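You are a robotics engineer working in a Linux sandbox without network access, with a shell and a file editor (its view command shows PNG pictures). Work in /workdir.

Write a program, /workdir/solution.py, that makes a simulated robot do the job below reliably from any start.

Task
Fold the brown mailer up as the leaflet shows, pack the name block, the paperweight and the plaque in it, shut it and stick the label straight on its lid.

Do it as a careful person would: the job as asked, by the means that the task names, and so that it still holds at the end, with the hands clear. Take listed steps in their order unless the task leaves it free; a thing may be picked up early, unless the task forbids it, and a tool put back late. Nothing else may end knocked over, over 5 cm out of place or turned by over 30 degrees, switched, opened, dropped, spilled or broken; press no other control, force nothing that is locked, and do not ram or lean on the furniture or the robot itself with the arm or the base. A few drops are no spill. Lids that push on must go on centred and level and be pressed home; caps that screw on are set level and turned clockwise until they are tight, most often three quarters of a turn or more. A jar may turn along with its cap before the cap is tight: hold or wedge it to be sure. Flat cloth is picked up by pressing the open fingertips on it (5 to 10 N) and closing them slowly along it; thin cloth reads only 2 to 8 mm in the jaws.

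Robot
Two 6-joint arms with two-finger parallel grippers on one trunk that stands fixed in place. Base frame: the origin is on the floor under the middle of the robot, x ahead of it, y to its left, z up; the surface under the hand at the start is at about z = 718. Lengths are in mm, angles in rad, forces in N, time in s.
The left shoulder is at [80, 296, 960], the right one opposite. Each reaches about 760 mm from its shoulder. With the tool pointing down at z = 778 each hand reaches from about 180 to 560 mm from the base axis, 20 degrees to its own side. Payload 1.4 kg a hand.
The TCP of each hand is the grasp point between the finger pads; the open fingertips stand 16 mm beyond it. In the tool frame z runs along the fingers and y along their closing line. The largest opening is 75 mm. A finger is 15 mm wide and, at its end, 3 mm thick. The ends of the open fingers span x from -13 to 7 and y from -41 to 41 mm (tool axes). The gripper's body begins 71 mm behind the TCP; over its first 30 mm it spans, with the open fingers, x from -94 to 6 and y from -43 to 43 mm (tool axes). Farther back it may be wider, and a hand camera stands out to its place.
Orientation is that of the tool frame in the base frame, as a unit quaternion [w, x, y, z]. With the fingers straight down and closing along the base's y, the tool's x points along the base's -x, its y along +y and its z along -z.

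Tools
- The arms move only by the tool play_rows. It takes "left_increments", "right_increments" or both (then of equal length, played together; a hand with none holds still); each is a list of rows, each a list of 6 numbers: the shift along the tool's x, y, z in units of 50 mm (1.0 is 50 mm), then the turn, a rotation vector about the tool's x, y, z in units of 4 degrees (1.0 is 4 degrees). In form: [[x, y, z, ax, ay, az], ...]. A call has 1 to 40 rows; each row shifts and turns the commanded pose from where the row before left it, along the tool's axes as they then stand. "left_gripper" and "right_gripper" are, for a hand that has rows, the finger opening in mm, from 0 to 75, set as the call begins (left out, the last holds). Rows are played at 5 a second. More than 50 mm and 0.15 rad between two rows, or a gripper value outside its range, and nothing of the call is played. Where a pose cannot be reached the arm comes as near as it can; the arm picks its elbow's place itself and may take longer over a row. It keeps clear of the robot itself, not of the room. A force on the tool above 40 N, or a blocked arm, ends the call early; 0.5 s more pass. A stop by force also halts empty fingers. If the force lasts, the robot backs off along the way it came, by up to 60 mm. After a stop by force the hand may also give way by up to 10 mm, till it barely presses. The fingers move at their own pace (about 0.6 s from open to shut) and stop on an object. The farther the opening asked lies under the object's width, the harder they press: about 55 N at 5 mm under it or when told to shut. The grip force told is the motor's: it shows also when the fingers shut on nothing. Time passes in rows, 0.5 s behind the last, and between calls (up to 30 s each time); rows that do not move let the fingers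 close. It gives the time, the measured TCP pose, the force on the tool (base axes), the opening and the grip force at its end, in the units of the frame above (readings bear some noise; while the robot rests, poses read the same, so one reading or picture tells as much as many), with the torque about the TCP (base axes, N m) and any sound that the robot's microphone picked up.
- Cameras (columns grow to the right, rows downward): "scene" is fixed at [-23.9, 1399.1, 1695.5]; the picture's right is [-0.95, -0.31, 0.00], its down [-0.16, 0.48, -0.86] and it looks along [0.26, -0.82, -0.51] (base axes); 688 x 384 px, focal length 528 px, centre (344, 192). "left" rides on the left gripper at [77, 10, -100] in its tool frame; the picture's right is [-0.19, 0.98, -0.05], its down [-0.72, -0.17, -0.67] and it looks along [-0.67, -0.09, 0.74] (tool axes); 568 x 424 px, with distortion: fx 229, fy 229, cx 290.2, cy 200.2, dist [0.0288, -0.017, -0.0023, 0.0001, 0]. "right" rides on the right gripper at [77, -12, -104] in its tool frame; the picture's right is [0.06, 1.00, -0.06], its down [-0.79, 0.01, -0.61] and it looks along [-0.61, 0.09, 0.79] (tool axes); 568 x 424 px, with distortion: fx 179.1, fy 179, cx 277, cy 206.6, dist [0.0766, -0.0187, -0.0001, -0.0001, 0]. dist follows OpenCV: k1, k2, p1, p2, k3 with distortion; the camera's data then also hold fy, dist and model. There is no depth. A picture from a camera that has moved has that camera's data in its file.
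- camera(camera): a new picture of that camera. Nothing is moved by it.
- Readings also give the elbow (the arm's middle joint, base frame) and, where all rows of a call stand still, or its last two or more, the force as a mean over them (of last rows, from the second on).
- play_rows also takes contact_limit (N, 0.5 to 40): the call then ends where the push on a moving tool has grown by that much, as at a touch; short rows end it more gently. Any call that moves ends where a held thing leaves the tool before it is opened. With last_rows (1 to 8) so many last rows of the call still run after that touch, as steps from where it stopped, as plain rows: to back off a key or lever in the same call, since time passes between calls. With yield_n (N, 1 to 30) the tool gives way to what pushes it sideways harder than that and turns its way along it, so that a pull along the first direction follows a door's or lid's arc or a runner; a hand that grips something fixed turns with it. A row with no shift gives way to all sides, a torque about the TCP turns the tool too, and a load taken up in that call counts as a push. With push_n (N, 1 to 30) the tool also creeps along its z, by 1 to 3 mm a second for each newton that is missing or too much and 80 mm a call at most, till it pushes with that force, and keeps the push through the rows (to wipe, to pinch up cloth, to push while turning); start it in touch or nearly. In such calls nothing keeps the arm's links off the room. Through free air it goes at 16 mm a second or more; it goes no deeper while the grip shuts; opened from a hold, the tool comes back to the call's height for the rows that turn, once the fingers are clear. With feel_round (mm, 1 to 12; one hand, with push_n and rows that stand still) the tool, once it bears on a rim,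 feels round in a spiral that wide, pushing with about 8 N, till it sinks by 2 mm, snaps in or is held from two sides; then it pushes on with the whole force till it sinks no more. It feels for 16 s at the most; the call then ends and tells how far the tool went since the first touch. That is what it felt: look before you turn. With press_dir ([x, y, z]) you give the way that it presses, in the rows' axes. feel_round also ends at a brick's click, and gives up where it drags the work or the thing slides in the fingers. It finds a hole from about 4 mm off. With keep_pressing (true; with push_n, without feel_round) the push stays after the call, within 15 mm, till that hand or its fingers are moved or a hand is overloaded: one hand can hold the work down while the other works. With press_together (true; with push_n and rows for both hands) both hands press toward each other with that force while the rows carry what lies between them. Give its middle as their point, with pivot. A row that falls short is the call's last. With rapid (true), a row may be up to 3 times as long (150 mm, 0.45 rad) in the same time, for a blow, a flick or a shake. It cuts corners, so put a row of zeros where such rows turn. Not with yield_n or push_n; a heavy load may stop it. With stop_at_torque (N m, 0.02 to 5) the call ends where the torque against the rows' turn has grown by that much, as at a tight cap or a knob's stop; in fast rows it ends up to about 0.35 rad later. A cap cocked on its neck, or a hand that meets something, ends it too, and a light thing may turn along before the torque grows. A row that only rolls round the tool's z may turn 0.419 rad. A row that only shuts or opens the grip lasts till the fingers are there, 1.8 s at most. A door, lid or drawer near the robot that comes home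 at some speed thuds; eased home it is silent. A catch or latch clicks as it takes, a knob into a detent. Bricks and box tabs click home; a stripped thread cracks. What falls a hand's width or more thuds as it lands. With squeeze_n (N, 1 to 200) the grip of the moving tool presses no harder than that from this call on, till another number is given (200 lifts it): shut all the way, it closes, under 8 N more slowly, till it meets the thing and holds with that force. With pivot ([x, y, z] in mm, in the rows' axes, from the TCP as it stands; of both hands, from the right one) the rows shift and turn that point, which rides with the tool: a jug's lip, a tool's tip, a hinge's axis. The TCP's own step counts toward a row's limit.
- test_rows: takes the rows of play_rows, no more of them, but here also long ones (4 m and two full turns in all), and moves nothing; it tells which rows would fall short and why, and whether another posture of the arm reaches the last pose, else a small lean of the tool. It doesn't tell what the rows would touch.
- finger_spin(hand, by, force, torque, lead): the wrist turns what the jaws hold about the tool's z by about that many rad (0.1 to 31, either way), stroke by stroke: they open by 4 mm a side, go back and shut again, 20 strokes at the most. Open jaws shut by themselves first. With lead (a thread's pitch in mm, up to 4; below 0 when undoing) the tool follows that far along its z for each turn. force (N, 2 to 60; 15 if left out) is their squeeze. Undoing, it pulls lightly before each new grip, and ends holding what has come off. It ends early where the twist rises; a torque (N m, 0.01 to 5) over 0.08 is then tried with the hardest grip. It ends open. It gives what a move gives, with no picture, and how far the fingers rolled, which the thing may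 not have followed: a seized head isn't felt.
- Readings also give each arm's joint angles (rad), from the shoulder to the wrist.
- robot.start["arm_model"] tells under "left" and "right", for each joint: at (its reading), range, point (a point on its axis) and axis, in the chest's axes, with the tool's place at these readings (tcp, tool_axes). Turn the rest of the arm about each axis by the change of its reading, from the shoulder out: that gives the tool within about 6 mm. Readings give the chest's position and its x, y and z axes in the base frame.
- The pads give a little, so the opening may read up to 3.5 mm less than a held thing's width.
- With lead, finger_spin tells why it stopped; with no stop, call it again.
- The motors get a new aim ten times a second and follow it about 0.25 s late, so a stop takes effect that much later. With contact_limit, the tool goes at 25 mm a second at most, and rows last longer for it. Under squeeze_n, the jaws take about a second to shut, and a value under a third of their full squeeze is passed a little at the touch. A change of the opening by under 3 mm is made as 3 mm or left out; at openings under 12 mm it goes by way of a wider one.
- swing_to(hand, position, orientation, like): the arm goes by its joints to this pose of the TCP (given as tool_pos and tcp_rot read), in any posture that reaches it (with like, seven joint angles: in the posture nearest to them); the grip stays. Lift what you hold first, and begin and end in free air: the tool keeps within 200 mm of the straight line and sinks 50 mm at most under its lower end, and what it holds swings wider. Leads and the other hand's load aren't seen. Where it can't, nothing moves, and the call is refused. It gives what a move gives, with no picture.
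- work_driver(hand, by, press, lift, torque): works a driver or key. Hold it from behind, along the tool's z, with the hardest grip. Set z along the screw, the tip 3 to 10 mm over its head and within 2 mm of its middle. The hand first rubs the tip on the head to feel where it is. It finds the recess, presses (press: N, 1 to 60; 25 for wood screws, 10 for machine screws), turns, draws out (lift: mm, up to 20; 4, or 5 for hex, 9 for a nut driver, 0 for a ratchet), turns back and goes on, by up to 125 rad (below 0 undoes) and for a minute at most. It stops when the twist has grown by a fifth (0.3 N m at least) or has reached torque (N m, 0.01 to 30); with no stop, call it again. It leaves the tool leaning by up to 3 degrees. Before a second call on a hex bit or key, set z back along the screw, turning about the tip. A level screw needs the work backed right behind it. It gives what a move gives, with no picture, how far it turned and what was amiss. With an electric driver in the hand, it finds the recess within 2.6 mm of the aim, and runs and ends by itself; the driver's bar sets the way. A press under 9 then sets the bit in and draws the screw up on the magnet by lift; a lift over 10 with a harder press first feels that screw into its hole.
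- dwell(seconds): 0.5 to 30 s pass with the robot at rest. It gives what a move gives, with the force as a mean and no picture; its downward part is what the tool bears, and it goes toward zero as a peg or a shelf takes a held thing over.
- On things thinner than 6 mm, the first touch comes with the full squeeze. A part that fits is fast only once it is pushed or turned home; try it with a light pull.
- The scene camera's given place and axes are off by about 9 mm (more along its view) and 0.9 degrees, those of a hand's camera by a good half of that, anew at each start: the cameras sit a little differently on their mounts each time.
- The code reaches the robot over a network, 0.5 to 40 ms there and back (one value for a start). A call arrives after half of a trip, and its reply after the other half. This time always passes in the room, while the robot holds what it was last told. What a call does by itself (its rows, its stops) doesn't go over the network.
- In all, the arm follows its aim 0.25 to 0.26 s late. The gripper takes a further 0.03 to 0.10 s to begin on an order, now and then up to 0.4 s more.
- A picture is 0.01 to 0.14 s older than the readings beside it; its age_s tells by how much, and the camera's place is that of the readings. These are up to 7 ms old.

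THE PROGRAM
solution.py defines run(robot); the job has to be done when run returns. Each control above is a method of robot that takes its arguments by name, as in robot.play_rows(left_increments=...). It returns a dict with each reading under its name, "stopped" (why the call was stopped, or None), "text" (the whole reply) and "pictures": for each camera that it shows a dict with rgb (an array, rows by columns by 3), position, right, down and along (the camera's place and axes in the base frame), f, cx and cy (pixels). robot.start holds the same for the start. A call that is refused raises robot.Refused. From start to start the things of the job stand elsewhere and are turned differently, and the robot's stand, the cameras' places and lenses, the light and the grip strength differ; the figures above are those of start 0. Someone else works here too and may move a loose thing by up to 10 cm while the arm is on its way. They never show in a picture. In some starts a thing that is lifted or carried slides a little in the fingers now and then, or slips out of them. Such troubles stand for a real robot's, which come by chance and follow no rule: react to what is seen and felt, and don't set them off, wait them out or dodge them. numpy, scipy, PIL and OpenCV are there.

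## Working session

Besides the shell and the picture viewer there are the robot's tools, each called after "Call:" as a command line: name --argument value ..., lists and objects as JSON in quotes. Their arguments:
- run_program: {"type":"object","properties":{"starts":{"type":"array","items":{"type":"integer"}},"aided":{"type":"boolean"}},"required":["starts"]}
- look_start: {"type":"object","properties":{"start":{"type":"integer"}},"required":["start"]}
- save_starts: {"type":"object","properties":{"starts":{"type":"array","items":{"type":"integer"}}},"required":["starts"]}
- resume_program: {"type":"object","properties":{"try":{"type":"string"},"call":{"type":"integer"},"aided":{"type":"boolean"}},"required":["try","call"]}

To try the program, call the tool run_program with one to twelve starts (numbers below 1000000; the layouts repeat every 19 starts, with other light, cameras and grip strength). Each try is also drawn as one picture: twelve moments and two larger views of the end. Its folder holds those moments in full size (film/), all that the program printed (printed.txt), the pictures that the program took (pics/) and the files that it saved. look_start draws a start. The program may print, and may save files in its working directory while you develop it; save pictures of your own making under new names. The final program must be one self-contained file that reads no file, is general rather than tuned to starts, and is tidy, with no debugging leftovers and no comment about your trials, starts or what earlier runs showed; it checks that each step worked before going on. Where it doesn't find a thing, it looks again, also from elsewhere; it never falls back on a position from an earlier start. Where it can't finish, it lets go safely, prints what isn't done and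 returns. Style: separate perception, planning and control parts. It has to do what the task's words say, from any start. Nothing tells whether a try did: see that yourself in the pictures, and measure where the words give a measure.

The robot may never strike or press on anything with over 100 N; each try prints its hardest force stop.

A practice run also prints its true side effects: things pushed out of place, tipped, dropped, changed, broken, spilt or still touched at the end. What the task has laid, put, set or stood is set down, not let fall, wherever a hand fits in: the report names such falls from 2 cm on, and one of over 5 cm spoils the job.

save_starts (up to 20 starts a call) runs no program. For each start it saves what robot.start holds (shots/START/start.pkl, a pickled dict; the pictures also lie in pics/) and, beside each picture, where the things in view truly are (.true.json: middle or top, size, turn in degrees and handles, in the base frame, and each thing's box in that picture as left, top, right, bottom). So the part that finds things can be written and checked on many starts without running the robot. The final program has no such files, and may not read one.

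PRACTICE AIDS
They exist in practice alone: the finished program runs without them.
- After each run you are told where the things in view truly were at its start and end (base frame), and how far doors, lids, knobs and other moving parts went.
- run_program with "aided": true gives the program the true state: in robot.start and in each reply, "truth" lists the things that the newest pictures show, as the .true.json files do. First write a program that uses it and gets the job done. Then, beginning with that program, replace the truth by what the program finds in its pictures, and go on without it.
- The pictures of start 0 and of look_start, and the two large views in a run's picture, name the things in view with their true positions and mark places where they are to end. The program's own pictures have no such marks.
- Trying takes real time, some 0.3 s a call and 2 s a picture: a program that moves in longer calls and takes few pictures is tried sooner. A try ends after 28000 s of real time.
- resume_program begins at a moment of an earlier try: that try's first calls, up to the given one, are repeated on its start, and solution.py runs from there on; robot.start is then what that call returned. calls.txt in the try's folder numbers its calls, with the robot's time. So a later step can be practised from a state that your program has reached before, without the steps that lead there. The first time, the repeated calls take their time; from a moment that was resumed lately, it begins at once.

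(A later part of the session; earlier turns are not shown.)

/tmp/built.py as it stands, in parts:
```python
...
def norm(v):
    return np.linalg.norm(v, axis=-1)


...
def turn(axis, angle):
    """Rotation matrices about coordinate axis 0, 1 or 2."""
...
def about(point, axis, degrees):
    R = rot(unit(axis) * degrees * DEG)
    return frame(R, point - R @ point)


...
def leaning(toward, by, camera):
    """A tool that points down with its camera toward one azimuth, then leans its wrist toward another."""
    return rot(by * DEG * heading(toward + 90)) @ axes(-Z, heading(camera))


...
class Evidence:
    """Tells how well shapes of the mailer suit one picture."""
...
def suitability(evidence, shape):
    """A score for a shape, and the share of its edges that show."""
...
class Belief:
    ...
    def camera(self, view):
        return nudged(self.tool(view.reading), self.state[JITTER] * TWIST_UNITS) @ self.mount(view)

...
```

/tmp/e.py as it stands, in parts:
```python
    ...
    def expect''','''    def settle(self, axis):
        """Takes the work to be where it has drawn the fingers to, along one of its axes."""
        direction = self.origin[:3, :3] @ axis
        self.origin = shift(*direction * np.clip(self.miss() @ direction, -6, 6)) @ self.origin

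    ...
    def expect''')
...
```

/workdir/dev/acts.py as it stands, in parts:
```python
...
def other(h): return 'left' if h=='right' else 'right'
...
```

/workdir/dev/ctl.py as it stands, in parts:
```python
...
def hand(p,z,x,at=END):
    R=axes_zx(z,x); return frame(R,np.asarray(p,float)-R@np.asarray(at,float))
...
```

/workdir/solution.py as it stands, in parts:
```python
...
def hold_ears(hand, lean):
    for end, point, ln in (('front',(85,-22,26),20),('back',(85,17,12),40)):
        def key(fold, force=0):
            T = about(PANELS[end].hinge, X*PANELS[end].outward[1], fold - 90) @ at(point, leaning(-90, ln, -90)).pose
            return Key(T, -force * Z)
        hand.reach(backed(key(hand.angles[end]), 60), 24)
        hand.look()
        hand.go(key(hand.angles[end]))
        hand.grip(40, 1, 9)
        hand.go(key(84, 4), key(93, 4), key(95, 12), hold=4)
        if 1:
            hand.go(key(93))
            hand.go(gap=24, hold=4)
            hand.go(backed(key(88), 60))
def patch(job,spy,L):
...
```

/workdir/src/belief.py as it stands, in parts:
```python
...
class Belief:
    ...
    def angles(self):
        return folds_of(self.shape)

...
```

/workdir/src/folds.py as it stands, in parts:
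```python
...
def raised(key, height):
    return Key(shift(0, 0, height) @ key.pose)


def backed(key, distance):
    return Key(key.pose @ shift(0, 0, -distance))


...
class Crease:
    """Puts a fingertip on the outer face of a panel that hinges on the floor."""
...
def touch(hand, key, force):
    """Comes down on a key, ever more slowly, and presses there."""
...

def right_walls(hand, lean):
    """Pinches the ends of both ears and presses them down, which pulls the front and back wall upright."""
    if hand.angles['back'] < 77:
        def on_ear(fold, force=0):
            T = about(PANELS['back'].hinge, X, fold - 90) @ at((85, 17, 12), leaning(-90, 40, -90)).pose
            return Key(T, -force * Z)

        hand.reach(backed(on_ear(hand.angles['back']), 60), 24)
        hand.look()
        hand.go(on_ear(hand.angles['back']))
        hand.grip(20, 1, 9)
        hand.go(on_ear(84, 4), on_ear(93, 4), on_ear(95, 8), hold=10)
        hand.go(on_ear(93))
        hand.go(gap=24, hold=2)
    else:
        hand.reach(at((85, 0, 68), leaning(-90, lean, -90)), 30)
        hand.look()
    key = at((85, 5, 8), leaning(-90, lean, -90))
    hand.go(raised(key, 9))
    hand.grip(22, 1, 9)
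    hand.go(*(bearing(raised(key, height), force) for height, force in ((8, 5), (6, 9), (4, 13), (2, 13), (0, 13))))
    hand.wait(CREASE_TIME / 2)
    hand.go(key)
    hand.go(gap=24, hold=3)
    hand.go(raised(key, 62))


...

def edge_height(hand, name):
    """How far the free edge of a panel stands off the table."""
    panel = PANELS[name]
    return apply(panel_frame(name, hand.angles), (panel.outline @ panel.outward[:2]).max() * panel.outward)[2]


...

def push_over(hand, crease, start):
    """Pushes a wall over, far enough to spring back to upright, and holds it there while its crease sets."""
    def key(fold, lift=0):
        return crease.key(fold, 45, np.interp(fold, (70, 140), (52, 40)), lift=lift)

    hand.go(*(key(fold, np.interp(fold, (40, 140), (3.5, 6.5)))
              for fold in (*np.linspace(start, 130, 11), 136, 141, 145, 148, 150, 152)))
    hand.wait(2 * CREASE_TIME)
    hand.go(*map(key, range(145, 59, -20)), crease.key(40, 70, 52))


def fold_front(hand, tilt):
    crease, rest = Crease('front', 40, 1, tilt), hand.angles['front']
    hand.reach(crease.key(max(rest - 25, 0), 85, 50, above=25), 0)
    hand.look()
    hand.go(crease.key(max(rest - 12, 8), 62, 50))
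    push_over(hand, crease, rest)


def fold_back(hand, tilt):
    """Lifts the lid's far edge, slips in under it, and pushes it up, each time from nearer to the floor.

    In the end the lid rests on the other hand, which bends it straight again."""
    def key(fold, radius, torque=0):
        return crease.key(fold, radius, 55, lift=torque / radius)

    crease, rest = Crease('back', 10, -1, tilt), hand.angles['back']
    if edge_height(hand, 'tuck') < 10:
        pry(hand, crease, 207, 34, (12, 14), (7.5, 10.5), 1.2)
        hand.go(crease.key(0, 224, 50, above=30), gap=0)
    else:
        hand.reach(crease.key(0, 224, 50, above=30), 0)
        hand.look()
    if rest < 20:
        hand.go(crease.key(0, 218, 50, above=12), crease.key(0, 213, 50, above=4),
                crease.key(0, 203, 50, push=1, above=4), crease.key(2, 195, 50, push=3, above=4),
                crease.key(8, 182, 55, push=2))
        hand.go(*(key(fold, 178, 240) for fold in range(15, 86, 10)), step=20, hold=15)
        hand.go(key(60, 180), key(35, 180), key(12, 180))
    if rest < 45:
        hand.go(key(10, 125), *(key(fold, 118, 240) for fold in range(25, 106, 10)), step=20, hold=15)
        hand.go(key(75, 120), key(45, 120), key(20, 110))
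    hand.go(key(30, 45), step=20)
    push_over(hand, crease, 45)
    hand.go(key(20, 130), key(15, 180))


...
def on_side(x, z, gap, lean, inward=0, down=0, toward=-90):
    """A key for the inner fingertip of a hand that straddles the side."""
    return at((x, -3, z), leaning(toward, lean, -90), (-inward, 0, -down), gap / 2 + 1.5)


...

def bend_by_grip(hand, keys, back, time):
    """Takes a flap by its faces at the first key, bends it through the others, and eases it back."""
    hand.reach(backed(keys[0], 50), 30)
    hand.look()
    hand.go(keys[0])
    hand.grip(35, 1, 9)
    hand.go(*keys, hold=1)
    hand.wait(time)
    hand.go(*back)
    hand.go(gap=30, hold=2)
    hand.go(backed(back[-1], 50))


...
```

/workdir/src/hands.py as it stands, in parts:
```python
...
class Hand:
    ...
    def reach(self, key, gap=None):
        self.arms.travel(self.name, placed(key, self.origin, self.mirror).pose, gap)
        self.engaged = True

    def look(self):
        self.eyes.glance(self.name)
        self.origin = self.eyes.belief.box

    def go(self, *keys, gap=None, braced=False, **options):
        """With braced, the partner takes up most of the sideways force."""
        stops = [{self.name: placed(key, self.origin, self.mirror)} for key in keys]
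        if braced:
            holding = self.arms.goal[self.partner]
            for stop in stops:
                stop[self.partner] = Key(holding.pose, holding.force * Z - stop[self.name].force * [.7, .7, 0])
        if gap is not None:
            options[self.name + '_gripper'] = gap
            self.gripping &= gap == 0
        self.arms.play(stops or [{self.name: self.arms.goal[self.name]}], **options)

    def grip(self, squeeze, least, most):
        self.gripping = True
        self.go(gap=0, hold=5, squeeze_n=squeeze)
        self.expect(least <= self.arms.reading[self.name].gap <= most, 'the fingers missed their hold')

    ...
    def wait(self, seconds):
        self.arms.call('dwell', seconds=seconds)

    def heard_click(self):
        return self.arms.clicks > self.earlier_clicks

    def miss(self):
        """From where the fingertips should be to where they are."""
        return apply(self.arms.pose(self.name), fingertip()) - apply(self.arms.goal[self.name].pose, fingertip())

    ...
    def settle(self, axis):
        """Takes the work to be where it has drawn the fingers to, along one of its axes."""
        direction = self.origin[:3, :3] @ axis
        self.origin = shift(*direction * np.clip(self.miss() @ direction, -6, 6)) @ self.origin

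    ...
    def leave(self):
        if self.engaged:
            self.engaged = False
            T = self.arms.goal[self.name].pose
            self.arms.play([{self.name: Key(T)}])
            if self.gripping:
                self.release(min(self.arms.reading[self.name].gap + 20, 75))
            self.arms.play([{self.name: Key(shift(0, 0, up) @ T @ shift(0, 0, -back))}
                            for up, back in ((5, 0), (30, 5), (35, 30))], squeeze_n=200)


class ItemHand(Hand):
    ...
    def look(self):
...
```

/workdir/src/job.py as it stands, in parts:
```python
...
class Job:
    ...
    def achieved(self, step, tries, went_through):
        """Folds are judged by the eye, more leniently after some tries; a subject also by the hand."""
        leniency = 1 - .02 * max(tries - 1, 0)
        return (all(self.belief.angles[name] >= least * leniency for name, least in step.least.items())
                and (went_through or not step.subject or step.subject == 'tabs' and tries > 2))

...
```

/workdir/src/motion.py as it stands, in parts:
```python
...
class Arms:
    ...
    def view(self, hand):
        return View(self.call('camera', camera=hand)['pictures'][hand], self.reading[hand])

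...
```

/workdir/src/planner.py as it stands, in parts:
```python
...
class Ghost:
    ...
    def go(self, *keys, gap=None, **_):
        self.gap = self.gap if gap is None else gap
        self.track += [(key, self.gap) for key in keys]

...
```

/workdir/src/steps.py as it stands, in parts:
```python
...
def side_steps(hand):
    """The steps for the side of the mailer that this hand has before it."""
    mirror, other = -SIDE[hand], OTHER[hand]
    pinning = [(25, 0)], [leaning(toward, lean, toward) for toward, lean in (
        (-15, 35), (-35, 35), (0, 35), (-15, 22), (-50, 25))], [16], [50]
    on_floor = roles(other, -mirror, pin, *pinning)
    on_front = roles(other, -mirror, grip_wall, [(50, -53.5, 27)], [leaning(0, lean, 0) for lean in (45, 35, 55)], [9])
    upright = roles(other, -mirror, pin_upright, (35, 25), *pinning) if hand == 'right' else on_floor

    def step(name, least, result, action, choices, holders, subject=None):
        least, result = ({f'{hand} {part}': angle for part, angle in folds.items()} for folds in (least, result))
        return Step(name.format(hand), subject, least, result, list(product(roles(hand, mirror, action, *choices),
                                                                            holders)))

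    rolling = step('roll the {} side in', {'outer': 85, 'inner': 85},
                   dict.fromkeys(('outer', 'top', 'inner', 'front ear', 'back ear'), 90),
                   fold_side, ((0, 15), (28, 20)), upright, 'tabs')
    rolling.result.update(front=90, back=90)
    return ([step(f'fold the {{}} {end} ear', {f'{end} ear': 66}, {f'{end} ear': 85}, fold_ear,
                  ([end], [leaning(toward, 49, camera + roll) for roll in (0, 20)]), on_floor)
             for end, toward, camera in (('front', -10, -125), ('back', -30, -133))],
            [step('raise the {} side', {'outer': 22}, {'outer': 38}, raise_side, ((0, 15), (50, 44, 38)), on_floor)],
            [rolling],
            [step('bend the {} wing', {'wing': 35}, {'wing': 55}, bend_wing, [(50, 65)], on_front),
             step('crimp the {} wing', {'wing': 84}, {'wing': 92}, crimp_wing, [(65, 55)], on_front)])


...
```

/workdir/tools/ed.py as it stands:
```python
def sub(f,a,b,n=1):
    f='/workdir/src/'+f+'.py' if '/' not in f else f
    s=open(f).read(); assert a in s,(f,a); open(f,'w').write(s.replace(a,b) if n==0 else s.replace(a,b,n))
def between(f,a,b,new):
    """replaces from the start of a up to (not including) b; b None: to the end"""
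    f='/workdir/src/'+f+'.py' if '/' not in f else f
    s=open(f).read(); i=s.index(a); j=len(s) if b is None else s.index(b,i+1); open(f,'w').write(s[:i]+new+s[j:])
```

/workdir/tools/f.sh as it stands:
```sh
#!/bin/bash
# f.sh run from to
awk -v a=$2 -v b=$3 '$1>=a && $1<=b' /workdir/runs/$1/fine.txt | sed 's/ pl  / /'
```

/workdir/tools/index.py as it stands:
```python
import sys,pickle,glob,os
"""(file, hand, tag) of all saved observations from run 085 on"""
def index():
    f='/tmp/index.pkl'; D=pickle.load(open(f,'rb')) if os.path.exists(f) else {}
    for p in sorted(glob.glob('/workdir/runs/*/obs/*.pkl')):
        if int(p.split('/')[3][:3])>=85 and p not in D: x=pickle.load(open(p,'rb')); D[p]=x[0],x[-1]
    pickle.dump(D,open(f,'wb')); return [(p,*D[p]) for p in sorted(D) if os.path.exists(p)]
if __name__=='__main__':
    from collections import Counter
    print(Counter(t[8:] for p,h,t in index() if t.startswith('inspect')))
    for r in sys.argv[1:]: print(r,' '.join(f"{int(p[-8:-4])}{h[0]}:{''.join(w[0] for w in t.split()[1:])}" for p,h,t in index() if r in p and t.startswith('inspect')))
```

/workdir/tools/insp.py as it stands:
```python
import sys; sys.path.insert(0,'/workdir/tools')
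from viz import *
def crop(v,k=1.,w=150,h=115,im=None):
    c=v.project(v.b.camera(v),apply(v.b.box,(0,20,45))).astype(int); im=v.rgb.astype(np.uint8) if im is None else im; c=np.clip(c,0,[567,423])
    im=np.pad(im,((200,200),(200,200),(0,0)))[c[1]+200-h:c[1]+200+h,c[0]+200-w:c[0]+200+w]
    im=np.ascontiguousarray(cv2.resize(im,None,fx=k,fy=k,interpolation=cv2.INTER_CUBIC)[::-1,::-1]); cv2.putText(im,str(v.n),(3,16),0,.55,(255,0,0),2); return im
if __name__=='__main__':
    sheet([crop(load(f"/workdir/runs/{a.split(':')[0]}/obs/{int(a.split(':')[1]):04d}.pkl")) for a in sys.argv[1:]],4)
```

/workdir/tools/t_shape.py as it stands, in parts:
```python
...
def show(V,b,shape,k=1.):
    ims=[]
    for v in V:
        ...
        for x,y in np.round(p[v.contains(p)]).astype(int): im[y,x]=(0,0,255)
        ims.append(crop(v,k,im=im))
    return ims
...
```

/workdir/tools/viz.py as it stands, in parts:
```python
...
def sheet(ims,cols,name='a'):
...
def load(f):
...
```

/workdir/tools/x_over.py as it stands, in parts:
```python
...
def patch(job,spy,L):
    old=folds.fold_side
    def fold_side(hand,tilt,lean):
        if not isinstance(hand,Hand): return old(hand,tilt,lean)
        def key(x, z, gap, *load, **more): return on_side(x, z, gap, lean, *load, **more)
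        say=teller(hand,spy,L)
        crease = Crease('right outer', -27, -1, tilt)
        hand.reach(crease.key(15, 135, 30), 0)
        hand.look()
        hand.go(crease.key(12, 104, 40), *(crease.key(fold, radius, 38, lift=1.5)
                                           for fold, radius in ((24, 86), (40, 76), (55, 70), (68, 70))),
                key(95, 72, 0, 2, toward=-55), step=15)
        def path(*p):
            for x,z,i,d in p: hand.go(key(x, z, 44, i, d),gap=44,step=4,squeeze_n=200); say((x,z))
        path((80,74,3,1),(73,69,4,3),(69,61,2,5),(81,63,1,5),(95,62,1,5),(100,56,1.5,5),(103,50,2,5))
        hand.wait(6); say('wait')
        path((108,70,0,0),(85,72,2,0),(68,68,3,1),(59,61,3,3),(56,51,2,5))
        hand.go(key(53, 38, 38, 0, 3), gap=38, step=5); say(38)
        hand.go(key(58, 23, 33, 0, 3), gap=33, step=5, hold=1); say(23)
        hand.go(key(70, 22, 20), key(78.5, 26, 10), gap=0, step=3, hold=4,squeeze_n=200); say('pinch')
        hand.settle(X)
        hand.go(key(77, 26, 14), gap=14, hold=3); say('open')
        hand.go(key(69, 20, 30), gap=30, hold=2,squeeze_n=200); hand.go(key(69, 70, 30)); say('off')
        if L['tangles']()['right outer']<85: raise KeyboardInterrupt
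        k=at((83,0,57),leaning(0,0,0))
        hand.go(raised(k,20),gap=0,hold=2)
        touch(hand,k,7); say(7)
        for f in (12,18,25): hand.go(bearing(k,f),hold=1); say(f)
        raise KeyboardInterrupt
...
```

```bash
cd /workdir && python - <<'E'
import sys; sys.path.insert(0,'tools')
from ed import *
between('folds','def right_walls','def edge_height','''def right_wall(hand, end, point, lean):
    """Turns the front or the back wall upright by its ear."""
    def key(fold, force=0):
        T = about(PANELS[end].hinge, np.cross(PANELS[end].outward, Z), fold - 90)
        return Key(T @ at(point, leaning(-90, lean, -90)).pose, -force * Z)

    hand.reach(backed(key(hand.angles[end]), 60), 24)
    hand.look()
    hand.go(key(hand.angles[end]))
    hand.grip(20, 1, 9)
    hand.go(key(84, 4), key(93, 4), key(94, 8), hold=4)
    hand.go(key(87))
    hand.go(gap=24, hold=4)
    hand.go(backed(key(87), 60))


def pin_upright(hand, lean, *pinning):
    """Rights both walls first, since the ears of leaning walls stand too high for a side to close over them."""
    right_wall(hand, 'front', (85, -22, 26), lean)
    right_wall(hand, 'back', (85, 17, 12), 40)
    pin(hand, *pinning)


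''')
between('folds','def fold_side','def bend_by_grip','''def crease_side(hand, crease, lean):
    """Folds the inner wall over close to its crease, and draws the side outward under it to overbend it."""
    def key(x, z, *load):
        return on_side(x, z, 0, lean, *load, toward=-55)

    hand.reach(crease.key(15, 135, 30), 0)
    hand.look()
    hand.go(crease.key(12, 104, 40), *(crease.key(fold, radius, 38, lift=1.5)
                                       for fold, radius in ((24, 86), (40, 76), (55, 70), (68, 70))),
            key(95, 72, 2), step=15)
    hand.go(key(80, 74, 3, 1), key(73, 69, 4, 3), key(69, 61, 2, 5), key(81, 63, 1, 5), key(96, 62, 1, 5),
            key(110, 56, 1, 5), key(111, 46, 1.5, 5), step=5)
    hand.wait(CREASE_TIME)
    hand.go(key(115, 75), key(140, 70))


def fold_side(hand, tilt, lean):
    """Stands the side up with one finger, and rolls it down over the ears with the other."""
    def key(x, z, gap, *load):
        return on_side(x, z, gap, lean, *load)

    crease = Crease('right outer', -27, -1, tilt)
    start = backed(crease.key(25, 50, 42, 72), 35)
    if hand.angles['right top'] + hand.angles['right inner'] < 50:
        crease_side(hand, crease, lean)
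        hand.go(start, gap=72)
    else:
        hand.reach(backed(start, 40), 72)
        hand.look()
    hand.go(*(crease.key(fold, 48, 42, 72, lift=np.interp(fold, (50, 90), (0, 4)))
              for fold in np.linspace(30, 90, 6)), step=15, squeeze_n=200)
    hand.go(crease.key(90, 48, 38, 44, lift=4), gap=44, hold=2)
    hand.go(key(44, 46, 44, 3, 4), step=8)
    hand.go(key(53, 38, 38, 1, 3), gap=38, step=5)
    hand.expect(hand.miss()[2] < 7 and norm(hand.miss()) < 17, 'the side is caught on the ears')
    hand.go(key(58, 23, 33, 0, 3), gap=33, step=5, hold=1)
    hand.go(key(70, 22, 20), key(78.5, 26, 10), gap=0, step=3, hold=4)
    hand.settle(X)
    set_tabs(hand, lean)


def set_tabs(hand, lean):
    """Strokes the tabs into their slots with the fingers wedged askew on the side, and presses them home."""
    def wedged(z, outward=0, down=0):
        R = turn(1, -np.arctan2(4.5, 55 - z)) @ leaning(-90, lean, -90)
        return at((78, -3, z), R, (outward, 0, -down), 8.25)

    for _ in range(3):
        hand.go(wedged(24))
        hand.go(wedged(24, 0, 2), gap=13, hold=6)
        hand.go(wedged(24, 3, 4), wedged(10, 3, 4), step=1.5, hold=2)
        hand.go(on_side(74, 14, 20, lean), gap=20, hold=4)
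        if hand.heard_click():
            break
    hand.go(on_side(74, 70, 20, lean))
    top = on_side(81.5, 56, 0, lean)
    hand.go(raised(top, 12), gap=0, hold=2)
    touch(hand, top, 12)
    if not hand.heard_click():
        hand.go(*(on_side(81.5, 56, 0, lean, inward, 20) for inward in (0, 5, -5, 5, -5, 0)), hold=2)
    hand.expect(hand.heard_click(), 'the tabs do not click home')


''')
sub('folds','def push_over(hand, crease, start):','def push_over(hand, crease, start, end):')
sub('folds','136, 141, 145, 148, 150, 152)))','136, 141, 145, *range(148, end + 1, 2))))')
sub('folds','push_over(hand, crease, rest)','push_over(hand, crease, rest, 152)')
sub('folds','push_over(hand, crease, 45)','push_over(hand, crease, 45, 158)')
sub('hands','self.gripping &= gap == 0','self.gripping = gap == 0')
sub('hands','        self.gripping = True\n','')
sub('hands','            if self.gripping:\n','            if self.gripping and self.arms.reading[self.name].gap > 1:\n')
sub('steps','pin_upright, (35, 25)','pin_upright, (20, 10)')
sub('job',"'tabs' and tries > 2","'tabs' and tries > 3")
E
sed -n 1,206p src/belief.py; cat tools/t_plan.py
```

```text
from shape import *

# ======================================================================================================
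# Perception: the errors of the arms, the mailer's place and its folds, in one Kalman filter
# ======================================================================================================

# For each arm: 6 joint offsets, 4 sags, shift and turn of its base, shift and turn of its camera.
ARM_MEAN = np.r_[np.zeros(6), .03, .15, .4, .6, np.zeros(12)]
ARM_SPREAD = np.r_[.7, 1, 1, 1.7, 1.7, 1.7, .05, .1, .2, .3, 5, 5, 5, .8, 1, .5, 4.5, 4.5, 5.5, .6, .6, .6]
JITTER_SPREAD = np.r_[.35, .35, .35, .12, .12, .12]
ARM = {'left': np.arange(16), 'right': np.arange(22, 38)}
MOUNT = {'left': np.arange(16, 22), 'right': np.arange(38, 44)}
BOX, FOLDS, JITTER, STATES = np.arange(44, 50), np.arange(50, 66), np.arange(66, 72), 72
PLACE = BOX[[0, 1, 5]]
SHAPE = np.r_[PLACE, FOLDS]
TWIST_UNITS = np.array([1, 1, 1, DEG, DEG, DEG])
LINK_WEIGHTS = 9.8e-3 * np.array([1.3, 1, .4, .35, .7])
TABLE_HEIGHT = 720


def error_twists(hand, q):
    """How each error of an arm moves its tool."""
    T, places, joint_axes = forward(hand, q)
    masses = np.array([places[1:3].mean(0), places[2:4].mean(0), *places[4:], apply(T, [-44, 0, -110])])
    sag = [np.cross(LINK_WEIGHTS[j - 1:] @ (masses[j - 1:] - places[j]), -Z) @ joint_axes[j]
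           for j in range(1, 5)]
    joints = np.c_[np.cross(joint_axes, T[:3, 3] - places), joint_axes] * DEG
    base = np.c_[np.cross(np.eye(3), T[:3, 3] - places[0]), np.eye(3)] * DEG
    return np.vstack([joints, joints[1:5] * np.c_[sag], np.eye(3, 6), base])


Outline = namedtuple('Outline', 'panel point pixel normal width on_card')


def outline(view, camera, frames):
    """The mailer's edges as a camera should see them."""
    eye = camera[:3, 3]
    cut = EDGE_BEYOND < 0
    panel, point, normal = EDGE_PANEL[cut], EDGE_POINT[cut], EDGE_NORMAL[cut]
    facing = np.sign(dot(eye - folded(frames, panel, point), frames[panel, :3, 2]))[:, None] * Z
    point = point + HALF_CARD * facing
    pixel, ahead, beyond, below = (view.project(camera, folded(frames, panel, point + offset))
                                   for offset in (0, np.cross(Z, normal), normal, -2 * HALF_CARD * facing))
    across = square_to(ahead - pixel, beyond - pixel)
    depth = np.min([card_depth(frames, eye, folded(frames, panel, point + out * normal), panel)
                    for out in (4, 7)], 0)
    shown = view.contains(pixel) & (depth > 1.02)
    width = np.maximum(dot(below - pixel, across), 0)
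    return Outline(*(a[shown] for a in (panel, point, pixel, across, width, depth < 9)))


class Belief:
    def __init__(self):
        self.state = np.r_[ARM_MEAN, ARM_MEAN, 0, 0, TABLE_HEIGHT, np.zeros(25)]
        self.covariance = np.diag(np.r_[ARM_SPREAD, ARM_SPREAD, 50, 50, 8, .01, .01, 20, [.01] * 22] ** 2)

    def reset(self, which, value, spread):
        self.state[which] = value
        self.covariance[which, :] = self.covariance[:, which] = 0
        self.covariance[which, which] = np.square(spread)

    @property
    def shape(self):
        return self.state[SHAPE]

    @property
    def box(self):
        x, y, z, roll, pitch, yaw = self.state[BOX]
        return frame(rot([roll * DEG, pitch * DEG, 0]) @ turn(2, yaw * DEG), (x, y, z))

    @property
    def angles(self):
        return folds_of(self.shape)

    @property
    def table(self):
        return self.state[BOX[2]] - HALF_CARD

    def tool(self, reading):
        """Where the tool truly is."""
        return nudged(reading.pose, self.state[ARM[reading.hand]] @ error_twists(reading.hand, reading.joints))

    def joints_for(self, hand, T):
        """The joint readings at which the tool truly is at T."""
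        q = inverse(hand, T)[0]
        for _ in range(2):
            q = inverse(hand, nudged(T, -self.state[ARM[hand]] @ error_twists(hand, q)))[0]
        return q

    def joint_errors(self, hand):
        """About how far the true joint angles lie from their readings, close before the trunk."""
        q = np.array([-.5 * SIDE[hand], .5, 2.2, .3, 0, 0])
        return q - self.joints_for(hand, forward(hand, q)[0])

    def mount(self, view):
        return nudged(view.mount, self.state[MOUNT[view.hand]] * TWIST_UNITS)

    def camera(self, view):
        return nudged(self.tool(view.reading), self.state[JITTER] * TWIST_UNITS) @ self.mount(view)

    def see_fingertips(self, view):
        for side in (-1, 1):
            pixel = find_fingertip(view, self.mount(view), side)
            if pixel is None:
                continue
            tip = np.array([5.1, side * (view.reading.gap / 2 + 1.7), 15.7])
            expected = view.project(self.mount(view), tip)
            H = np.zeros((2, STATES))
            H[:, MOUNT[view.hand]] = np.transpose([view.project(nudged(self.mount(view), step), tip) - expected
                                                   for step in np.diag(TWIST_UNITS) / 10]) * 10
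            weight = np.linalg.inv(H @ self.covariance @ H.T + .25 * np.eye(2))
            if (pixel - expected) @ weight @ (pixel - expected) < 20:
                gain = self.covariance @ H.T @ weight
                self.state += gain @ (pixel - expected)
                self.covariance -= gain @ H @ self.covariance

    def sensitivity(self, view, frames, panels, points, slopes):
        """How the state moves points of the mailer in a picture, given their slopes in px/mm."""
        tool, eye = self.tool(view.reading), self.camera(view)[:3, 3]
        H = np.zeros((len(points), STATES))
        by_tool = -np.c_[slopes, np.cross(points - tool[:3, 3], slopes)]
        H[:, ARM[view.hand]] = by_tool @ error_twists(view.hand, view.reading.joints).T
        H[:, MOUNT[view.hand]] = -np.c_[slopes @ tool[:3, :3],
                                        np.cross(points - eye, slopes) @ tool[:3, :3] * DEG]
        H[:, JITTER] = by_tool * TWIST_UNITS
        H[:, BOX] = np.c_[slopes, np.cross(points - self.box[:3, 3], slopes) * DEG]
        for i, (hinge, T) in enumerate(zip(HINGES, frames[1:])):
            levers = np.cross(points - apply(T, PANELS[hinge].hinge), slopes)
            H[:, FOLDS[i]] = MOVED_BY[panels, i] * (levers @ T[:3, :3] @ np.cross(PANELS[hinge].outward, Z)) * DEG
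        return H

    def see_mailer(self, view, guess=None, reaches=(12, 6, 3, 3), least=25):
        """Fits the state to the mailer's edges in a picture. Gives the number of edges that agree."""
        self.reset(JITTER, 0, JITTER_SPREAD)
        prior, certainty = self.state.copy(), np.linalg.inv(self.covariance)
        if guess is not None:
            self.state[PLACE] = guess
        agreeing = 0
        for reach in reaches:
            edges = outline(view, self.camera(view), panel_frames(self.box, self.angles))
            agreeing = 0
            if len(edges.panel) < least:
                break
            offsets, misfit, near, far = find_edges(view, edges.pixel, edges.normal, edges.width, reach)
            allowed = (warmth(near) - warmth(far) > .2) & ~is_dark(near) & ~is_dark(far) & ~edges.on_card[:, None]
            offset, found = best_edges(offsets, misfit, allowed & (far.mean(-1) > near.mean(-1) - .9))
            if found.sum() < least:
                break
            panels, points, normals = edges.panel[found], edges.point[found], edges.normal[found]
            targets = edges.pixel[found] + normals * offset[found, None]
            for scale in np.maximum(.7, reach * .5 * .7 ** np.arange(6)):
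                camera, frames = self.camera(view), panel_frames(self.box, self.angles)
                world = folded(frames, panels, points)
                pixels = view.project(camera, world)
                errors = dot(pixels - targets, normals)
                slopes = np.transpose([dot(view.project(camera, world + axis / 10) - pixels, normals) * 10
                                       for axis in (X, Y, Z)])
                H = self.sensitivity(view, frames, panels, world, slopes)
                weighted = H.T / (.6 * (1 + (errors / scale) ** 2)) ** 2
                information = certainty + weighted @ H
                self.state -= np.linalg.solve(information, weighted @ errors + certainty @ (self.state - prior))
            agreeing = int((abs(errors) < 1).sum()) if (abs(errors) < 1).mean() > .6 else 0
        if agreeing < least:
            self.state = prior
            return 0
        self.covariance = np.linalg.inv(information)
        self.reset(JITTER, 0, JITTER_SPREAD)
        return agreeing

    def evidence(self, views):
        return [Evidence(view, self.camera(view), self.box[2, 3]) for view in views]

    def refind_mailer(self, view, reach):
        return self.see_mailer(view, seek_place(self.evidence([view]), self.shape, reach, 9)[:3])

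    def discover_mailer(self, views):
        """Finds the flat blank anywhere on the table."""
        places = grid(np.arange(160, 660, 25), np.arange(-400, 401, 25), np.arange(-180, 180, 10)).reshape(-1, 3)
        scores = np.array([one.of_places(self.shape, places) for one in self.evidence(views)])
        for i in np.argsort(-scores.max(1)):
            self.reset(PLACE, places[scores[i].argmax()], (60, 60, 20))
            if self.refind_mailer(views[i], 30) > 90:
                return views[i]
        return None

    def track_mailer(self, views, meant, doubt):
        """Finds the mailer's shape after a step that was meant to change it. Tells whether it did."""
        evidence = self.evidence(views)
        shape = seek_shape(evidence, self.shape, meant, doubt)
        if suitability(evidence, shape)[1] < .55 - .06 * doubt:
            return False
        shape[[3 + HINGES.index(name) for name in rolled_in(folds_of(shape))]] = 90
        self.reset(SHAPE, shape, np.r_[3, 3, 1.2, .3 + .7 * looseness(folds_of(shape))])
        for view in views:
            self.see_mailer(view, reaches=(5, 3, 3))
        return True

    def confirm_mailer(self, view):
        """Refines the state by a near picture. Tells whether the mailer is still where it was."""
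        self.see_mailer(view, reaches=(6, 3, 3))
        evidence = self.evidence([view])
        score, shown = suitability(evidence, self.shape)
        if shown > .4:
            return True
        best = seek_shape(evidence, self.shape, self.shape)
        return suitability(evidence, best)[0] < score + 40 or norm(((best - self.shape) / SHAPE_UNITS)[:3]) < 16
import sys,os; sys.path.insert(0,'/workdir/tools')
from viz import *
from planner import *
def scene(run):
    f=f'/tmp/scene_{run}.pkl'
    if os.path.exists(f): return pickle.load(open(f,'rb'))
    V=[load(f) for f in obs(run)[:19]]; sc=Scene(V[18].b); sc.find_fixtures(V[:8],0); [sc.find_item(n,V[:8]) for n in ITEMS]; pickle.dump(sc,open(f,'wb')); return sc
PX=lambda p:np.c_[(700-p[:,1])/3.5,(900-p[:,0])/3.5].astype(np.int32)
def poly(im,S,c):
    for T,h in S: cv2.polylines(im,[cv2.convexHull(PX(apply(T,grid(*[(-1,1)]*3).reshape(-1,3)*h)))],True,c)
def base(sc):
    im=np.full((240,400,3),255,np.uint8); cv2.polylines(im,[PX(sc.table)],True,(0,0,0)); poly(im,sc.fixtures()+sc.item_solids(),(90,90,90)); return im
I=lambda p:np.round(p).astype(int).tolist()
if __name__=='__main__':
  ims=[]
  for run in ((SURVEYS+['082_start46'])[int(sys.argv[1])::2] if len(sys.argv[1])==1 else [r for r in SURVEYS if r[-2:] in sys.argv[1:]]):
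    sc=scene(run); b=sc.belief; P=Planner(sc); pe=P.peelings(); S=job_steps(pe); im=base(sc); t=time.time(); o=run[4:]+f' peel{len(pe)}'; cols=iter([(255,0,0),(0,160,0),(0,0,255),(200,0,200)]*5)
    def dots(c):
        for p in PX(apply(b.box,folded(panel_frames(np.eye(4),b.angles),EDGE_PANEL,EDGE_POINT)[EDGE_BEYOND<0])): im[p[1]:p[1]+1,p[0]:p[0]+1]=c
    def park(n,later,paths):
        global o
        pk=P.best_parking(n,later,paths or [b.state[PLACE][None]])
        if pk is None:
            o+=f' ({n[:3]} blocked)'
            for m in sorted(sc.items,key=lambda m:norm((sc.items[m]-sc.items[n])[:2]))[1:]:
                k=P.best_parking(m,opts(packing_step(m).ways),paths or [b.state[PLACE][None]])
                if k: sc.items[m]=k[2]
                pk=P.best_parking(n,later,paths or [b.state[PLACE][None]])
                if pk: break
            else: raise Setback('unreachable')
        sc.items[n]=pk[2]; o+=f' {n[:2]}'; poly(im,sc.item_solids(),(0,200,200))
    opts=lambda ways:[r for r, in ways]
    dots((200,150,0))
    try:
      for i,s in enumerate(S):
        for k in range(5):
            w=P.best_way(s.ways,Counter())
            if w: break
            paths=P.itinerary(S[i:]); nn,h,part=P.best_handle(paths[0],Counter()); h=handles(b.angles)[nn]
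            for n in P.items_in_the_way([h.role],part): park(n,opts(packing_step(n).ways),paths)
            o+=f' |{i}:{I(part[-1])}'; b.state[PLACE]=part[-1]; dots(next(cols))
        if s.subject in ITEMS:
            e=P.way_eases(s.ways,b.angles,b.box[None])[:,0]; op=opts([w for w,x in zip(s.ways,e) if x>0])
            if not P.best_pick(s.subject,op): o+=' re'; park(s.subject,op,[]); assert P.best_pick(s.subject,op)
            del sc.items[s.subject]
        else:
            for n in P.items_in_the_way(w,b.state[PLACE][None]): o+=f' s{i}'; park(n,opts(packing_step(n).ways),P.itinerary(S[i:]))
        if s.subject=='label': o+=f' L{w[1].arguments}'
        for n,a in s.result.items(): b.state[FOLDS[HINGES.index(n)]]=a
    except Setback as e: o+=' !!'+str(e)
    print(o.replace(', ',','),round(time.time()-t),flush=True); ims.append(im)
  pickle.dump(ims,open(f'/tmp/ims{sys.argv[1]}.pkl','wb'))
def why(P,role,ang,place,h=None,solids=None):
    o=level(place,P.belief.box[2,3] if h is None else h); out=[]
    for key,gap in rehearse(role,ang):
        T,f=placed(key,o,role.mirror); q,m=inverse(role.hand,T); c,r=balls(role.hand,q,gap); d=clearance(c[:,None],r[:,None],solids or P.scene.fixtures())
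        j=np.minimum(q-LIMITS[0],LIMITS[1]-q)
        if m<.1 or d.min()<12: out.append(f'{I(apply(key.pose,fingertip()))} m{m:.2f} j{j.argmin() if j.min()<=m else "S"} c{d.min():.0f} b{d.argmin()}')
    return out
def at_step(f):
    st,cov,scv,av,n,D0,tr,k=pickle.load(open('/workdir/runs/'+f+'.pkl','rb')); b=Belief(); b.state,b.covariance=st,cov; sc=Scene(b); vars(sc).update(scv); return Planner(sc)
```

```bash
cd /workdir && python - <<'E'
import sys; sys.path.insert(0,'tools')
from ed import *
sub('folds','''    hand.go(key(87))
    hand.go(gap=24, hold=4)
    hand.go(backed(key(87), 60))''','''    hand.go(key(93))
    hand.go(gap=24, hold=4)
    hand.go(backed(key(88), 60))''')
sub('folds','rest, 152)','rest, 150)')
E
cat src/shape.py tools/t_shape.py; cat runs/108_start63/log.txt | cut -c1-200; grep -n "72 N\|7[0-9]\.[0-9] N" runs/108_start59/calls.txt runs/108_start59/log.txt| head; head -3 runs/108_start59/calls.txt
```

```text
from sight import *

# ======================================================================================================
# Perception: a wide search for the mailer's shape, which is its place (x, y, yaw) followed by its folds
# ======================================================================================================

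DIRECTIONS = 12
BORDER = np.flatnonzero(EDGE_BEYOND < EDGE_PANEL)[::2]
CORNER_PANEL = np.concatenate([[number] * len(PANELS[name].outline) for number, name in enumerate(NAMES)])
CORNER_POINT = np.array([(x, y, 0) for panel in PANELS.values() for x, y in panel.outline])
SHAPE_UNITS = np.r_[1, 1, .5, [{'back': .7, 'lid': .7}.get(name, 1.3) for name in HINGES]]


def folds_of(shape):
    return dict(zip(HINGES, shape[3:]))


def shape_moves():
    """Changes of a shape: each value alone, and each fold with the next one turning back."""
    single = np.diag(SHAPE_UNITS)
    moves = list(single[:3])
    for name, move in zip(HINGES, single[3:]):
        moves.append(move)
        for child, other in zip(HINGES, np.eye(len(single))[3:]):
            if PANELS[child].parent == name and PANELS[child].outward @ PANELS[name].outward:
                moves.append(unit(move) - (1.4 if name == 'back' else 1) * other)
    return np.array(moves)


def silhouette(view, camera, frames, panels=range(len(NAMES))):
    """The pixels that some panels cover."""
    pixels = np.round(view.project(camera, folded(frames, CORNER_PANEL, CORNER_POINT))).astype(np.int32)
    covered = np.zeros(view.card.shape, np.uint8)
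    for panel in panels:
        cv2.fillPoly(covered, [pixels[CORNER_PANEL == panel]], 1)
    return covered


def edge_maps(view):
    """For each direction, how much each pixel speaks for an edge that runs that way."""
    smooth = 125 * np.log(cv2.GaussianBlur(view.rgb, (0, 0), 1) + 70)
    slopes = [cv2.Sobel(smooth[..., :2] + smooth[..., 1:], -1, *order) / 2 for order in ((1, 0), (0, 1))]
    strongest = np.hypot(*slopes).argmax(-1)[..., None]
    dx, dy = (np.take_along_axis(slope, strongest, -1)[..., 0] for slope in slopes)
    least = max(12, 3 * np.median(np.hypot(dx, dy)[smooth[..., 1] <= np.percentile(smooth[..., 1], 20)]))
    edges = cv2.Canny(dx.astype(np.int16), dy.astype(np.int16), least, 2 * least, L2gradient=True) > 0
    course = np.arctan2(dx, -dy) / DEG
    distances = np.array([cv2.distanceTransform(
        (~edges | (abs(wrap(course - direction, 180)) > 18)).astype(np.uint8), cv2.DIST_L2, 3)
        for direction in np.arange(DIRECTIONS) * 180 / DIRECTIONS])
    return (1 / (1 + (distances / 3) ** 2) - .3) * ndimage.maximum_filter(abs(view.card), 5)


class Evidence:
    """Tells how well shapes of the mailer suit one picture."""

    def __init__(self, view, camera, height):
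        self.view, self.camera, self.height, self.edges = view, camera, height, edge_maps(view)

    def of_places(self, shape, places):
        """By the silhouette alone, for many places near to a shape's own."""
        frames, cut = panel_frames(np.eye(4), folds_of(shape)), np.flatnonzero(EDGE_BEYOND < 0)[::3]
        beside = folded(frames, EDGE_PANEL[cut], (EDGE_POINT + 16 * EDGE_NORMAL)[cut])
        eye = apply(inv(level(shape[:3], self.height)), self.camera[:3, 3])
        beside = beside[card_depth(frames, eye, beside, EDGE_PANEL[cut]) == 9]
        on, card = folded(frames, FACE_PANEL, FACE_POINT)[::7], cv2.GaussianBlur(self.view.card, (0, 0), 3)

        def share(points, some):
            return sample(card, self.view.project(self.camera, apply(level(some, self.height), points))).mean(1)

        return np.concatenate([share(on, some) - share(beside, some) / 2
                               for some in np.array_split(places, len(places) // 2000 + 1)])

    def of_silhouette(self, frames):
        covered = silhouette(self.view, self.camera, frames)
        return cv2.mean(self.view.card, covered)[0] * cv2.countNonZero(covered)

    def of_edges(self, frames, points, courses, weights):
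        pixels, ahead = self.view.project(self.camera, [points, points + courses])
        shown = self.view.contains(pixels) & (card_depth(frames, self.camera[:3, 3], points, EDGE_PANEL[BORDER]) > .98)
        (columns, rows), (dx, dy) = np.round(pixels[shown]).astype(int).T, (ahead - pixels)[shown].T
        directions = np.round(np.arctan2(dy, dx) * DIRECTIONS / np.pi).astype(int) % DIRECTIONS
        lengths = np.hypot(dx, dy) * weights[shown]
        return self.edges[directions, rows, columns] @ lengths, (self.edges[0, rows, columns] != 0) @ lengths


def suitability(evidence, shape):
    """A score for a shape, and the share of its edges that show."""
    frames = panel_frames(level(shape[:3], evidence[0].height), folds_of(shape))
    panels = EDGE_PANEL[BORDER]
    points = folded(frames, panels, EDGE_POINT[BORDER])
    courses = folded(frames, panels, (EDGE_POINT + EDGE_NORMAL[:, [1, 0, 2]] * [1, -1, 0])[BORDER]) - points
    weights = np.where(EDGE_BEYOND[BORDER] < 0, 1, np.interp(abs(shape[2 + panels]), (15, 50), (0, 1)))
    edges, length = np.mean([one.of_edges(frames, points, courses, weights) for one in evidence], 0)
    return edges + np.mean([one.of_silhouette(frames) for one in evidence]) / 70, edges / (length + 1) + .3


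def seek_place(evidence, shape, reach, swing):
    for span, turning, fineness in ((reach, swing, 1), (12, 7, 3)):
        steps, turns = (np.linspace(-most, most, 2 * int(most * fineness / step) + 1)
                        for most, step in ((span, 12), (turning, 7)))
        places = shape[:3] + grid(steps, steps, turns).reshape(-1, 3)
        shape = np.r_[places[sum(one.of_places(shape, places) for one in evidence).argmax()], shape[3:]]
    return shape


def looseness(angles):
    """How much each fold may change while work goes on elsewhere."""
    return np.array([4 * (name not in rolled_in(angles))
                     * (abs(angles[name]) > 4 or name.endswith(('ear', 'lid')) and angles[PANELS[name].parent] > 40)
                     for name in HINGES])


def seek_shape(evidence, before, meant, doubt=1):
    """The shape that suits the pictures best, given what it was and what a step should have made of it."""
    low, high = np.minimum(before, meant), np.maximum(before, meant)
    worked = (high > low)[3:]
    loose = np.maximum(looseness(folds_of(meant)), 8 * worked)

    def merit(shape):
        surprise = (shape - shape.clip(low, high))[3:] / (loose + .1)
        return suitability(evidence, shape)[0] - (surprise ** 2).sum() / 2

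    def climb(shape, some_moves, steps):
        for move in some_moves:
            shape = max((shape + step * move for step in steps), key=merit)
        return shape

    moves = np.array([move for move in shape_moves() if not move[3:][loose == 0].any()])
    working = moves[abs(moves[:, 3:]) @ worked > 0]
    shapes = [np.r_[(before + meant)[:3] / 2, (before + share * (meant - before))[3:]]
              for share in (np.linspace(0, 1, 4) if worked.any() else [1])]
    reach, swing = 60 * doubt + norm((high - low)[:2]) / 2, 28 * doubt + (high - low)[2] / 2
    shapes = [max((shape, seek_place(evidence, shape, reach, swing)), key=merit) for shape in shapes]
    for kept in (3, 2, 1):
        shapes = [climb(shape, moves[:3], (-12, -8, -4, -2, 0, 2, 4, 8, 12)) for shape in shapes]
        shapes = sorted((climb(shape, working, range(-24, 25, 4)) for shape in shapes), key=merit)[-kept:]
    shape = shapes[0]
    for steps in (range(-12, 13, 3), range(-4, 5, 2), range(-1, 2)):
        shape = climb(shape, moves, steps)
    return shape
import sys; sys.path.insert(0,'/workdir/tools')
from insp import *
from index import index
from itertools import groupby
AB=['x','y','yaw']+[''.join(w[0] for w in n.split()) for n in HINGES]
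import os; from steps import job_steps; STEPS=job_steps({}); IDX=index()
def groups():
    G=[]
    for (run,tag),g in groupby(index(),key=lambda e:(e[0].split('/')[3],e[2])):
        g=[e[0] for e in g]; k=2 if int(run[:3])<=102 else 4
        if tag.startswith('inspect'): G+=[g[i:i+k] for i in range(0,len(g)-k+1,k)]
    return G
def case(g):
    V=[load(f) for f in g]; d=g[0].split('/obs')[0]; ats=sorted(glob.glob(d+'/at*.pkl'),key=lambda f:int(f.split('/at')[-1][:-4]))
    at=pickle.load(open([f for f in ats if int(f.split('/at')[-1][:-4])<V[0].n][-1],'rb')); b=V[0].b; tr=V[-1].truth
    true=np.r_[place_of(at[5]['G']@true_frame(tr['brown mailer'])),[tr[n]['now'] if n in tr else 0 for n in HINGES]]
    fresh=np.r_[1,1,1,[any(n in v.fresh for v in V) for n in HINGES]]>0
    meant=b.shape; before=meant.copy()
    if os.path.exists(f:=g[-1].replace('/obs/','/meant/')): meant=pickle.load(open(f,'rb'))
    else:
        fs=obs(d.split('/')[-1]); prev=[f for f,h,t in IDX if f.startswith(d) and f<g[0] and t.startswith('inspect')]
        ptr=pickle.load(open(prev[-1],'rb'))[4] if prev else at[6]
        before=np.r_[place_of(at[5]['G']@true_frame(ptr['brown mailer'])),[ptr[n]['now'] if n in ptr else 0 for n in HINGES]]; before[2]=meant[2]+wrap(before[2]-meant[2])
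        moved=b.covariance[PLACE[0],PLACE[0]]>100; res=next(s.result for s in STEPS if s.name==V[0].tag[8:])
        meant=np.r_[meant[:3],before[3:]] if moved else np.r_[before[:3],list({**folds_of(before),**res}.values())]; b.state[SHAPE]=before
    true[2]=meant[2]+wrap(true[2]-meant[2]); return V,b,true,fresh,before,meant
def name(g): return g[0].split('/')[3].replace('_start','_')+':'+str(int(g[0][-8:-4]))
def show(V,b,shape,k=1.):
    ims=[]
    for v in V:
        fr=panel_frames(level(shape[:3],b.box[2,3]),folds_of(shape)); p=folded(fr,EDGE_PANEL,EDGE_POINT); c=b.camera(v); p=v.project(c,p[card_depth(fr,c[:3,3],p,EDGE_PANEL)>.98]); im=(255*(v.rgb/255)**.7).astype(np.uint8)
        for x,y in np.round(p[v.contains(p)]).astype(int): im[y,x]=(0,0,255)
        ims.append(crop(v,k,im=im))
    return ims
def test(g):
    V,b,true,fresh,before,meant=case(g); t=time.time(); E=[Evidence(v,b.camera(v),b.box[2,3]) for v in V]; s0=seek_shape(E,before,meant); import belief as B; B.seek_shape=lambda *a:s0; b.track_mailer(V,meant); s=b.shape; e=s-true
    bad=(abs(e)>np.r_[5,5,2.5,[7]*16])&fresh; 
    return name(g),e*fresh,bad.any(),' '.join(f'{AB[i]}{true[i]:.0f}{e[i]:+.0f}({meant[i]:.0f})' for i in np.flatnonzero(bad))+f' s{suitability(E,s)[0]-suitability(E,true)[0]:+.0f} q{suitability(E,s0)[1]:.2f}',time.time()-t,s,(s0-true)*fresh,suitability(E,s0)[1]
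if __name__=='__main__':
    import multiprocessing as mp
    G=groups(); a=sys.argv[1:]
    if ':' in a[0]:
        ims=[]
        for g in G:
            if name(g) in a: r=test(g); print(r[0],r[3]); V,b,*_=case(g); ims+=show(V,b,r[5])
        sheet(ims,4); sys.exit()
    G=[g for g in G if any(name(g).startswith(p) for p in a[1:] or [''])][::int(a[0])]
    R=mp.Pool(2).map(test,G,1)
    for r in R:
        if r[2]: print(r[0],r[3])
    print(len(R),'bad',sum(r[2] for r in R),'time',np.mean([r[4] for r in R]),' '.join(f'{n}{x:.1f}' for n,x in zip(AB,np.percentile(abs(np.array([r[1] for r in R])),90,axis=0))))
    print('before filter',' '.join(f'{n}{x:.1f}' for n,x in zip(AB,np.percentile(abs(np.array([r[6] for r in R])),90,axis=0))))
    print('q',np.percentile([r[7] for r in R if not r[2]],[0,2,10,50])*100)
survey 44 [243,-30,-91] [239,-30,-91] feeder [332,-442,-69] nam[229,239,0]e[2,-2,6] pla[363,205,24]e[2,-2,-4] pap[451,175,3]e[1,-2,0]
STEP 1 pry the front wall up @ 44
move 44 r-1 pin[19, 64] r7 [115,0] [351,111,-149] 24/33
spot 47 name block True [225,239,-7] e[-2,-3,-1]
carry 47 plaque l [363,205,24] > [300,425,0]
spot 50 plaque True [363,205,27] e[2,-1,-1]
spot 52 plaque True [364,206,28] e[3,0,-1]
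put 66 pla[-460,52,6,90,0]
!! 77 lost 1 4
!! 86 lost 2 4
!! 95 lost 3 4
!! 95 the mailer cannot be made out @ inspect:120
END 1 m !95 the mailer cannot be made out STOP the mailer cannot be made out [243,-30,-91] nam[-271,-15,7,85,0] pla[-460,52,6,90,0] pap[-209,208,6,176,0] lab[413,102,73,20,0] n96 sim260 real555
runs/108_start59/log.txt:89:> 581 stopped in row 2 (right hand): the force on the tool passed its limit at 72 N (the readings are from after the stop); the commanded pose is now the measured one
1 0.8 s swing_to
2 1.5 s swing_to
3 2.8 s play_rows
```

```bash
cd /workdir && export OMP_NUM_THREADS=1; tools/f.sh 108_start59 576 584; cat > /tmp/a.py <<'E'
import sys; sys.path.insert(0,'/workdir/tools')
from insp import *
import glob
fs=sorted(glob.glob('/workdir/runs/108_start63/obs/*.pkl'))
g=[f for f in fs if 66<int(f[-8:-4])<=77]; print(g)
V=[load(f) for f in g]; b=V[0].b
from t_shape import show
for v in V:
    E=[Evidence(v,b.camera(v),b.box[2,3])]; print(suitability(E,b.shape))
ims=show(V,b,b.shape)+[crop(v,1.,im=np.dstack([(v.card*127+127).astype(np.uint8)]*3)) for v in V]
sheet(ims,4)
E
python /tmp/a.py
```

```text
576 r[83,-10,11] d[-1,-10,-11] F[0,1,28] g9/34
577 r[80,-2,16] d[-3,-2,-3] F[0,0,-1] g15
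578 r[81,-2,25] d[-2,-2,-1] F[0,-1,-1] g15
579 r[83,-2,25] d[0,-2,-1] F[0,2,0] g9/35
580 r[84,-13,8] d[1,-13,-14] F[2,-6,38] g9/36 rt73 ri107
581 r[84,-19,0] d[2,-18,-19] F[2,-6,11] g15 rt76 ri104
582 sw 
583 sw 
584 r[80,-2,17] d[-2,-1,-2] F[1,-1,0] g15
['/workdir/runs/108_start63/obs/0070.pkl', '/workdir/runs/108_start63/obs/0072.pkl', '/workdir/runs/108_start63/obs/0075.pkl', '/workdir/runs/108_start63/obs/0077.pkl']
(np.float64(464.92571918187787), np.float64(0.35995872812750795))
(np.float64(812.0225304532662), np.float64(0.4587591262781854))
(np.float64(319.0037166976574), np.float64(0.25480099150684304))
(np.float64(631.2022151224712), np.float64(0.5168299510332264))
```

View /workdir/v/a.png

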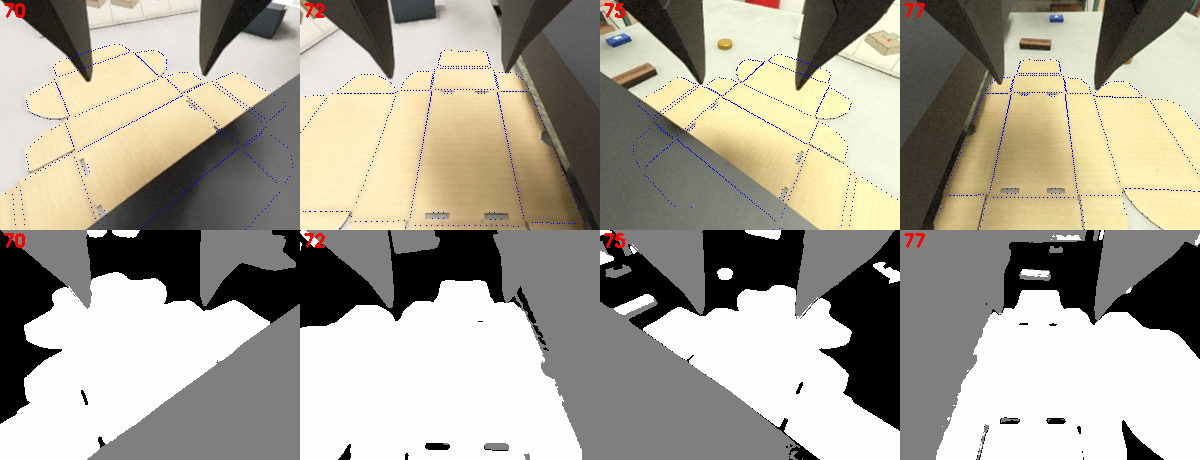

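```bash
cd /workdir && export OMP_NUM_THREADS=1; cat > /tmp/a.py <<'E'
import sys; sys.path.insert(0,'/workdir/tools')
from insp import *
import glob, shape as SH
def em(view,mode):
    smooth = 125 * np.log(cv2.GaussianBlur(view.rgb, (0, 0), 1) + 70)
    ch=smooth[..., :2] + smooth[..., 1:]
    if mode: ch=np.dstack([ch,30*cv2.GaussianBlur(view.card.astype(np.float32),(0,0),1.5)])
    slopes = [cv2.Sobel(ch, -1, *order) / 2 for order in ((1, 0), (0, 1))]
    strongest = np.hypot(*slopes).argmax(-1)[..., None]
    dx, dy = (np.take_along_axis(slope, strongest, -1)[..., 0] for slope in slopes)
    least = max(12, 3 * np.median(np.hypot(dx, dy)[smooth[..., 1] <= np.percentile(smooth[..., 1], 20)]))
    print(round(least),end=' ')
    return cv2.Canny(dx.astype(np.int16), dy.astype(np.int16), least, 2 * least, L2gradient=True)
fs=sorted(glob.glob('/workdir/runs/108_start63/obs/*.pkl'))
g=[f for f in fs if 66<int(f[-8:-4])<=77]
V=[load(f) for f in g]; b=V[0].b
sheet([crop(v,1.,im=np.dstack([em(v,m)]*3)) for m in (0,1) for v in V],4)
E
python /tmp/a.py; grep -n "card" src/sight.py
```

```text
26 21 30 30 26 21 30 30 17:def is_card(tone):
22:    return (tone.mean(-1) < -1.3) & ~is_card(tone)
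39:        self.card = np.where(is_card(self.tone), 1, np.where(is_dark(self.tone), 0, -1)).astype(np.float32)
114:def card_depth(frames, eye, points, own):
```

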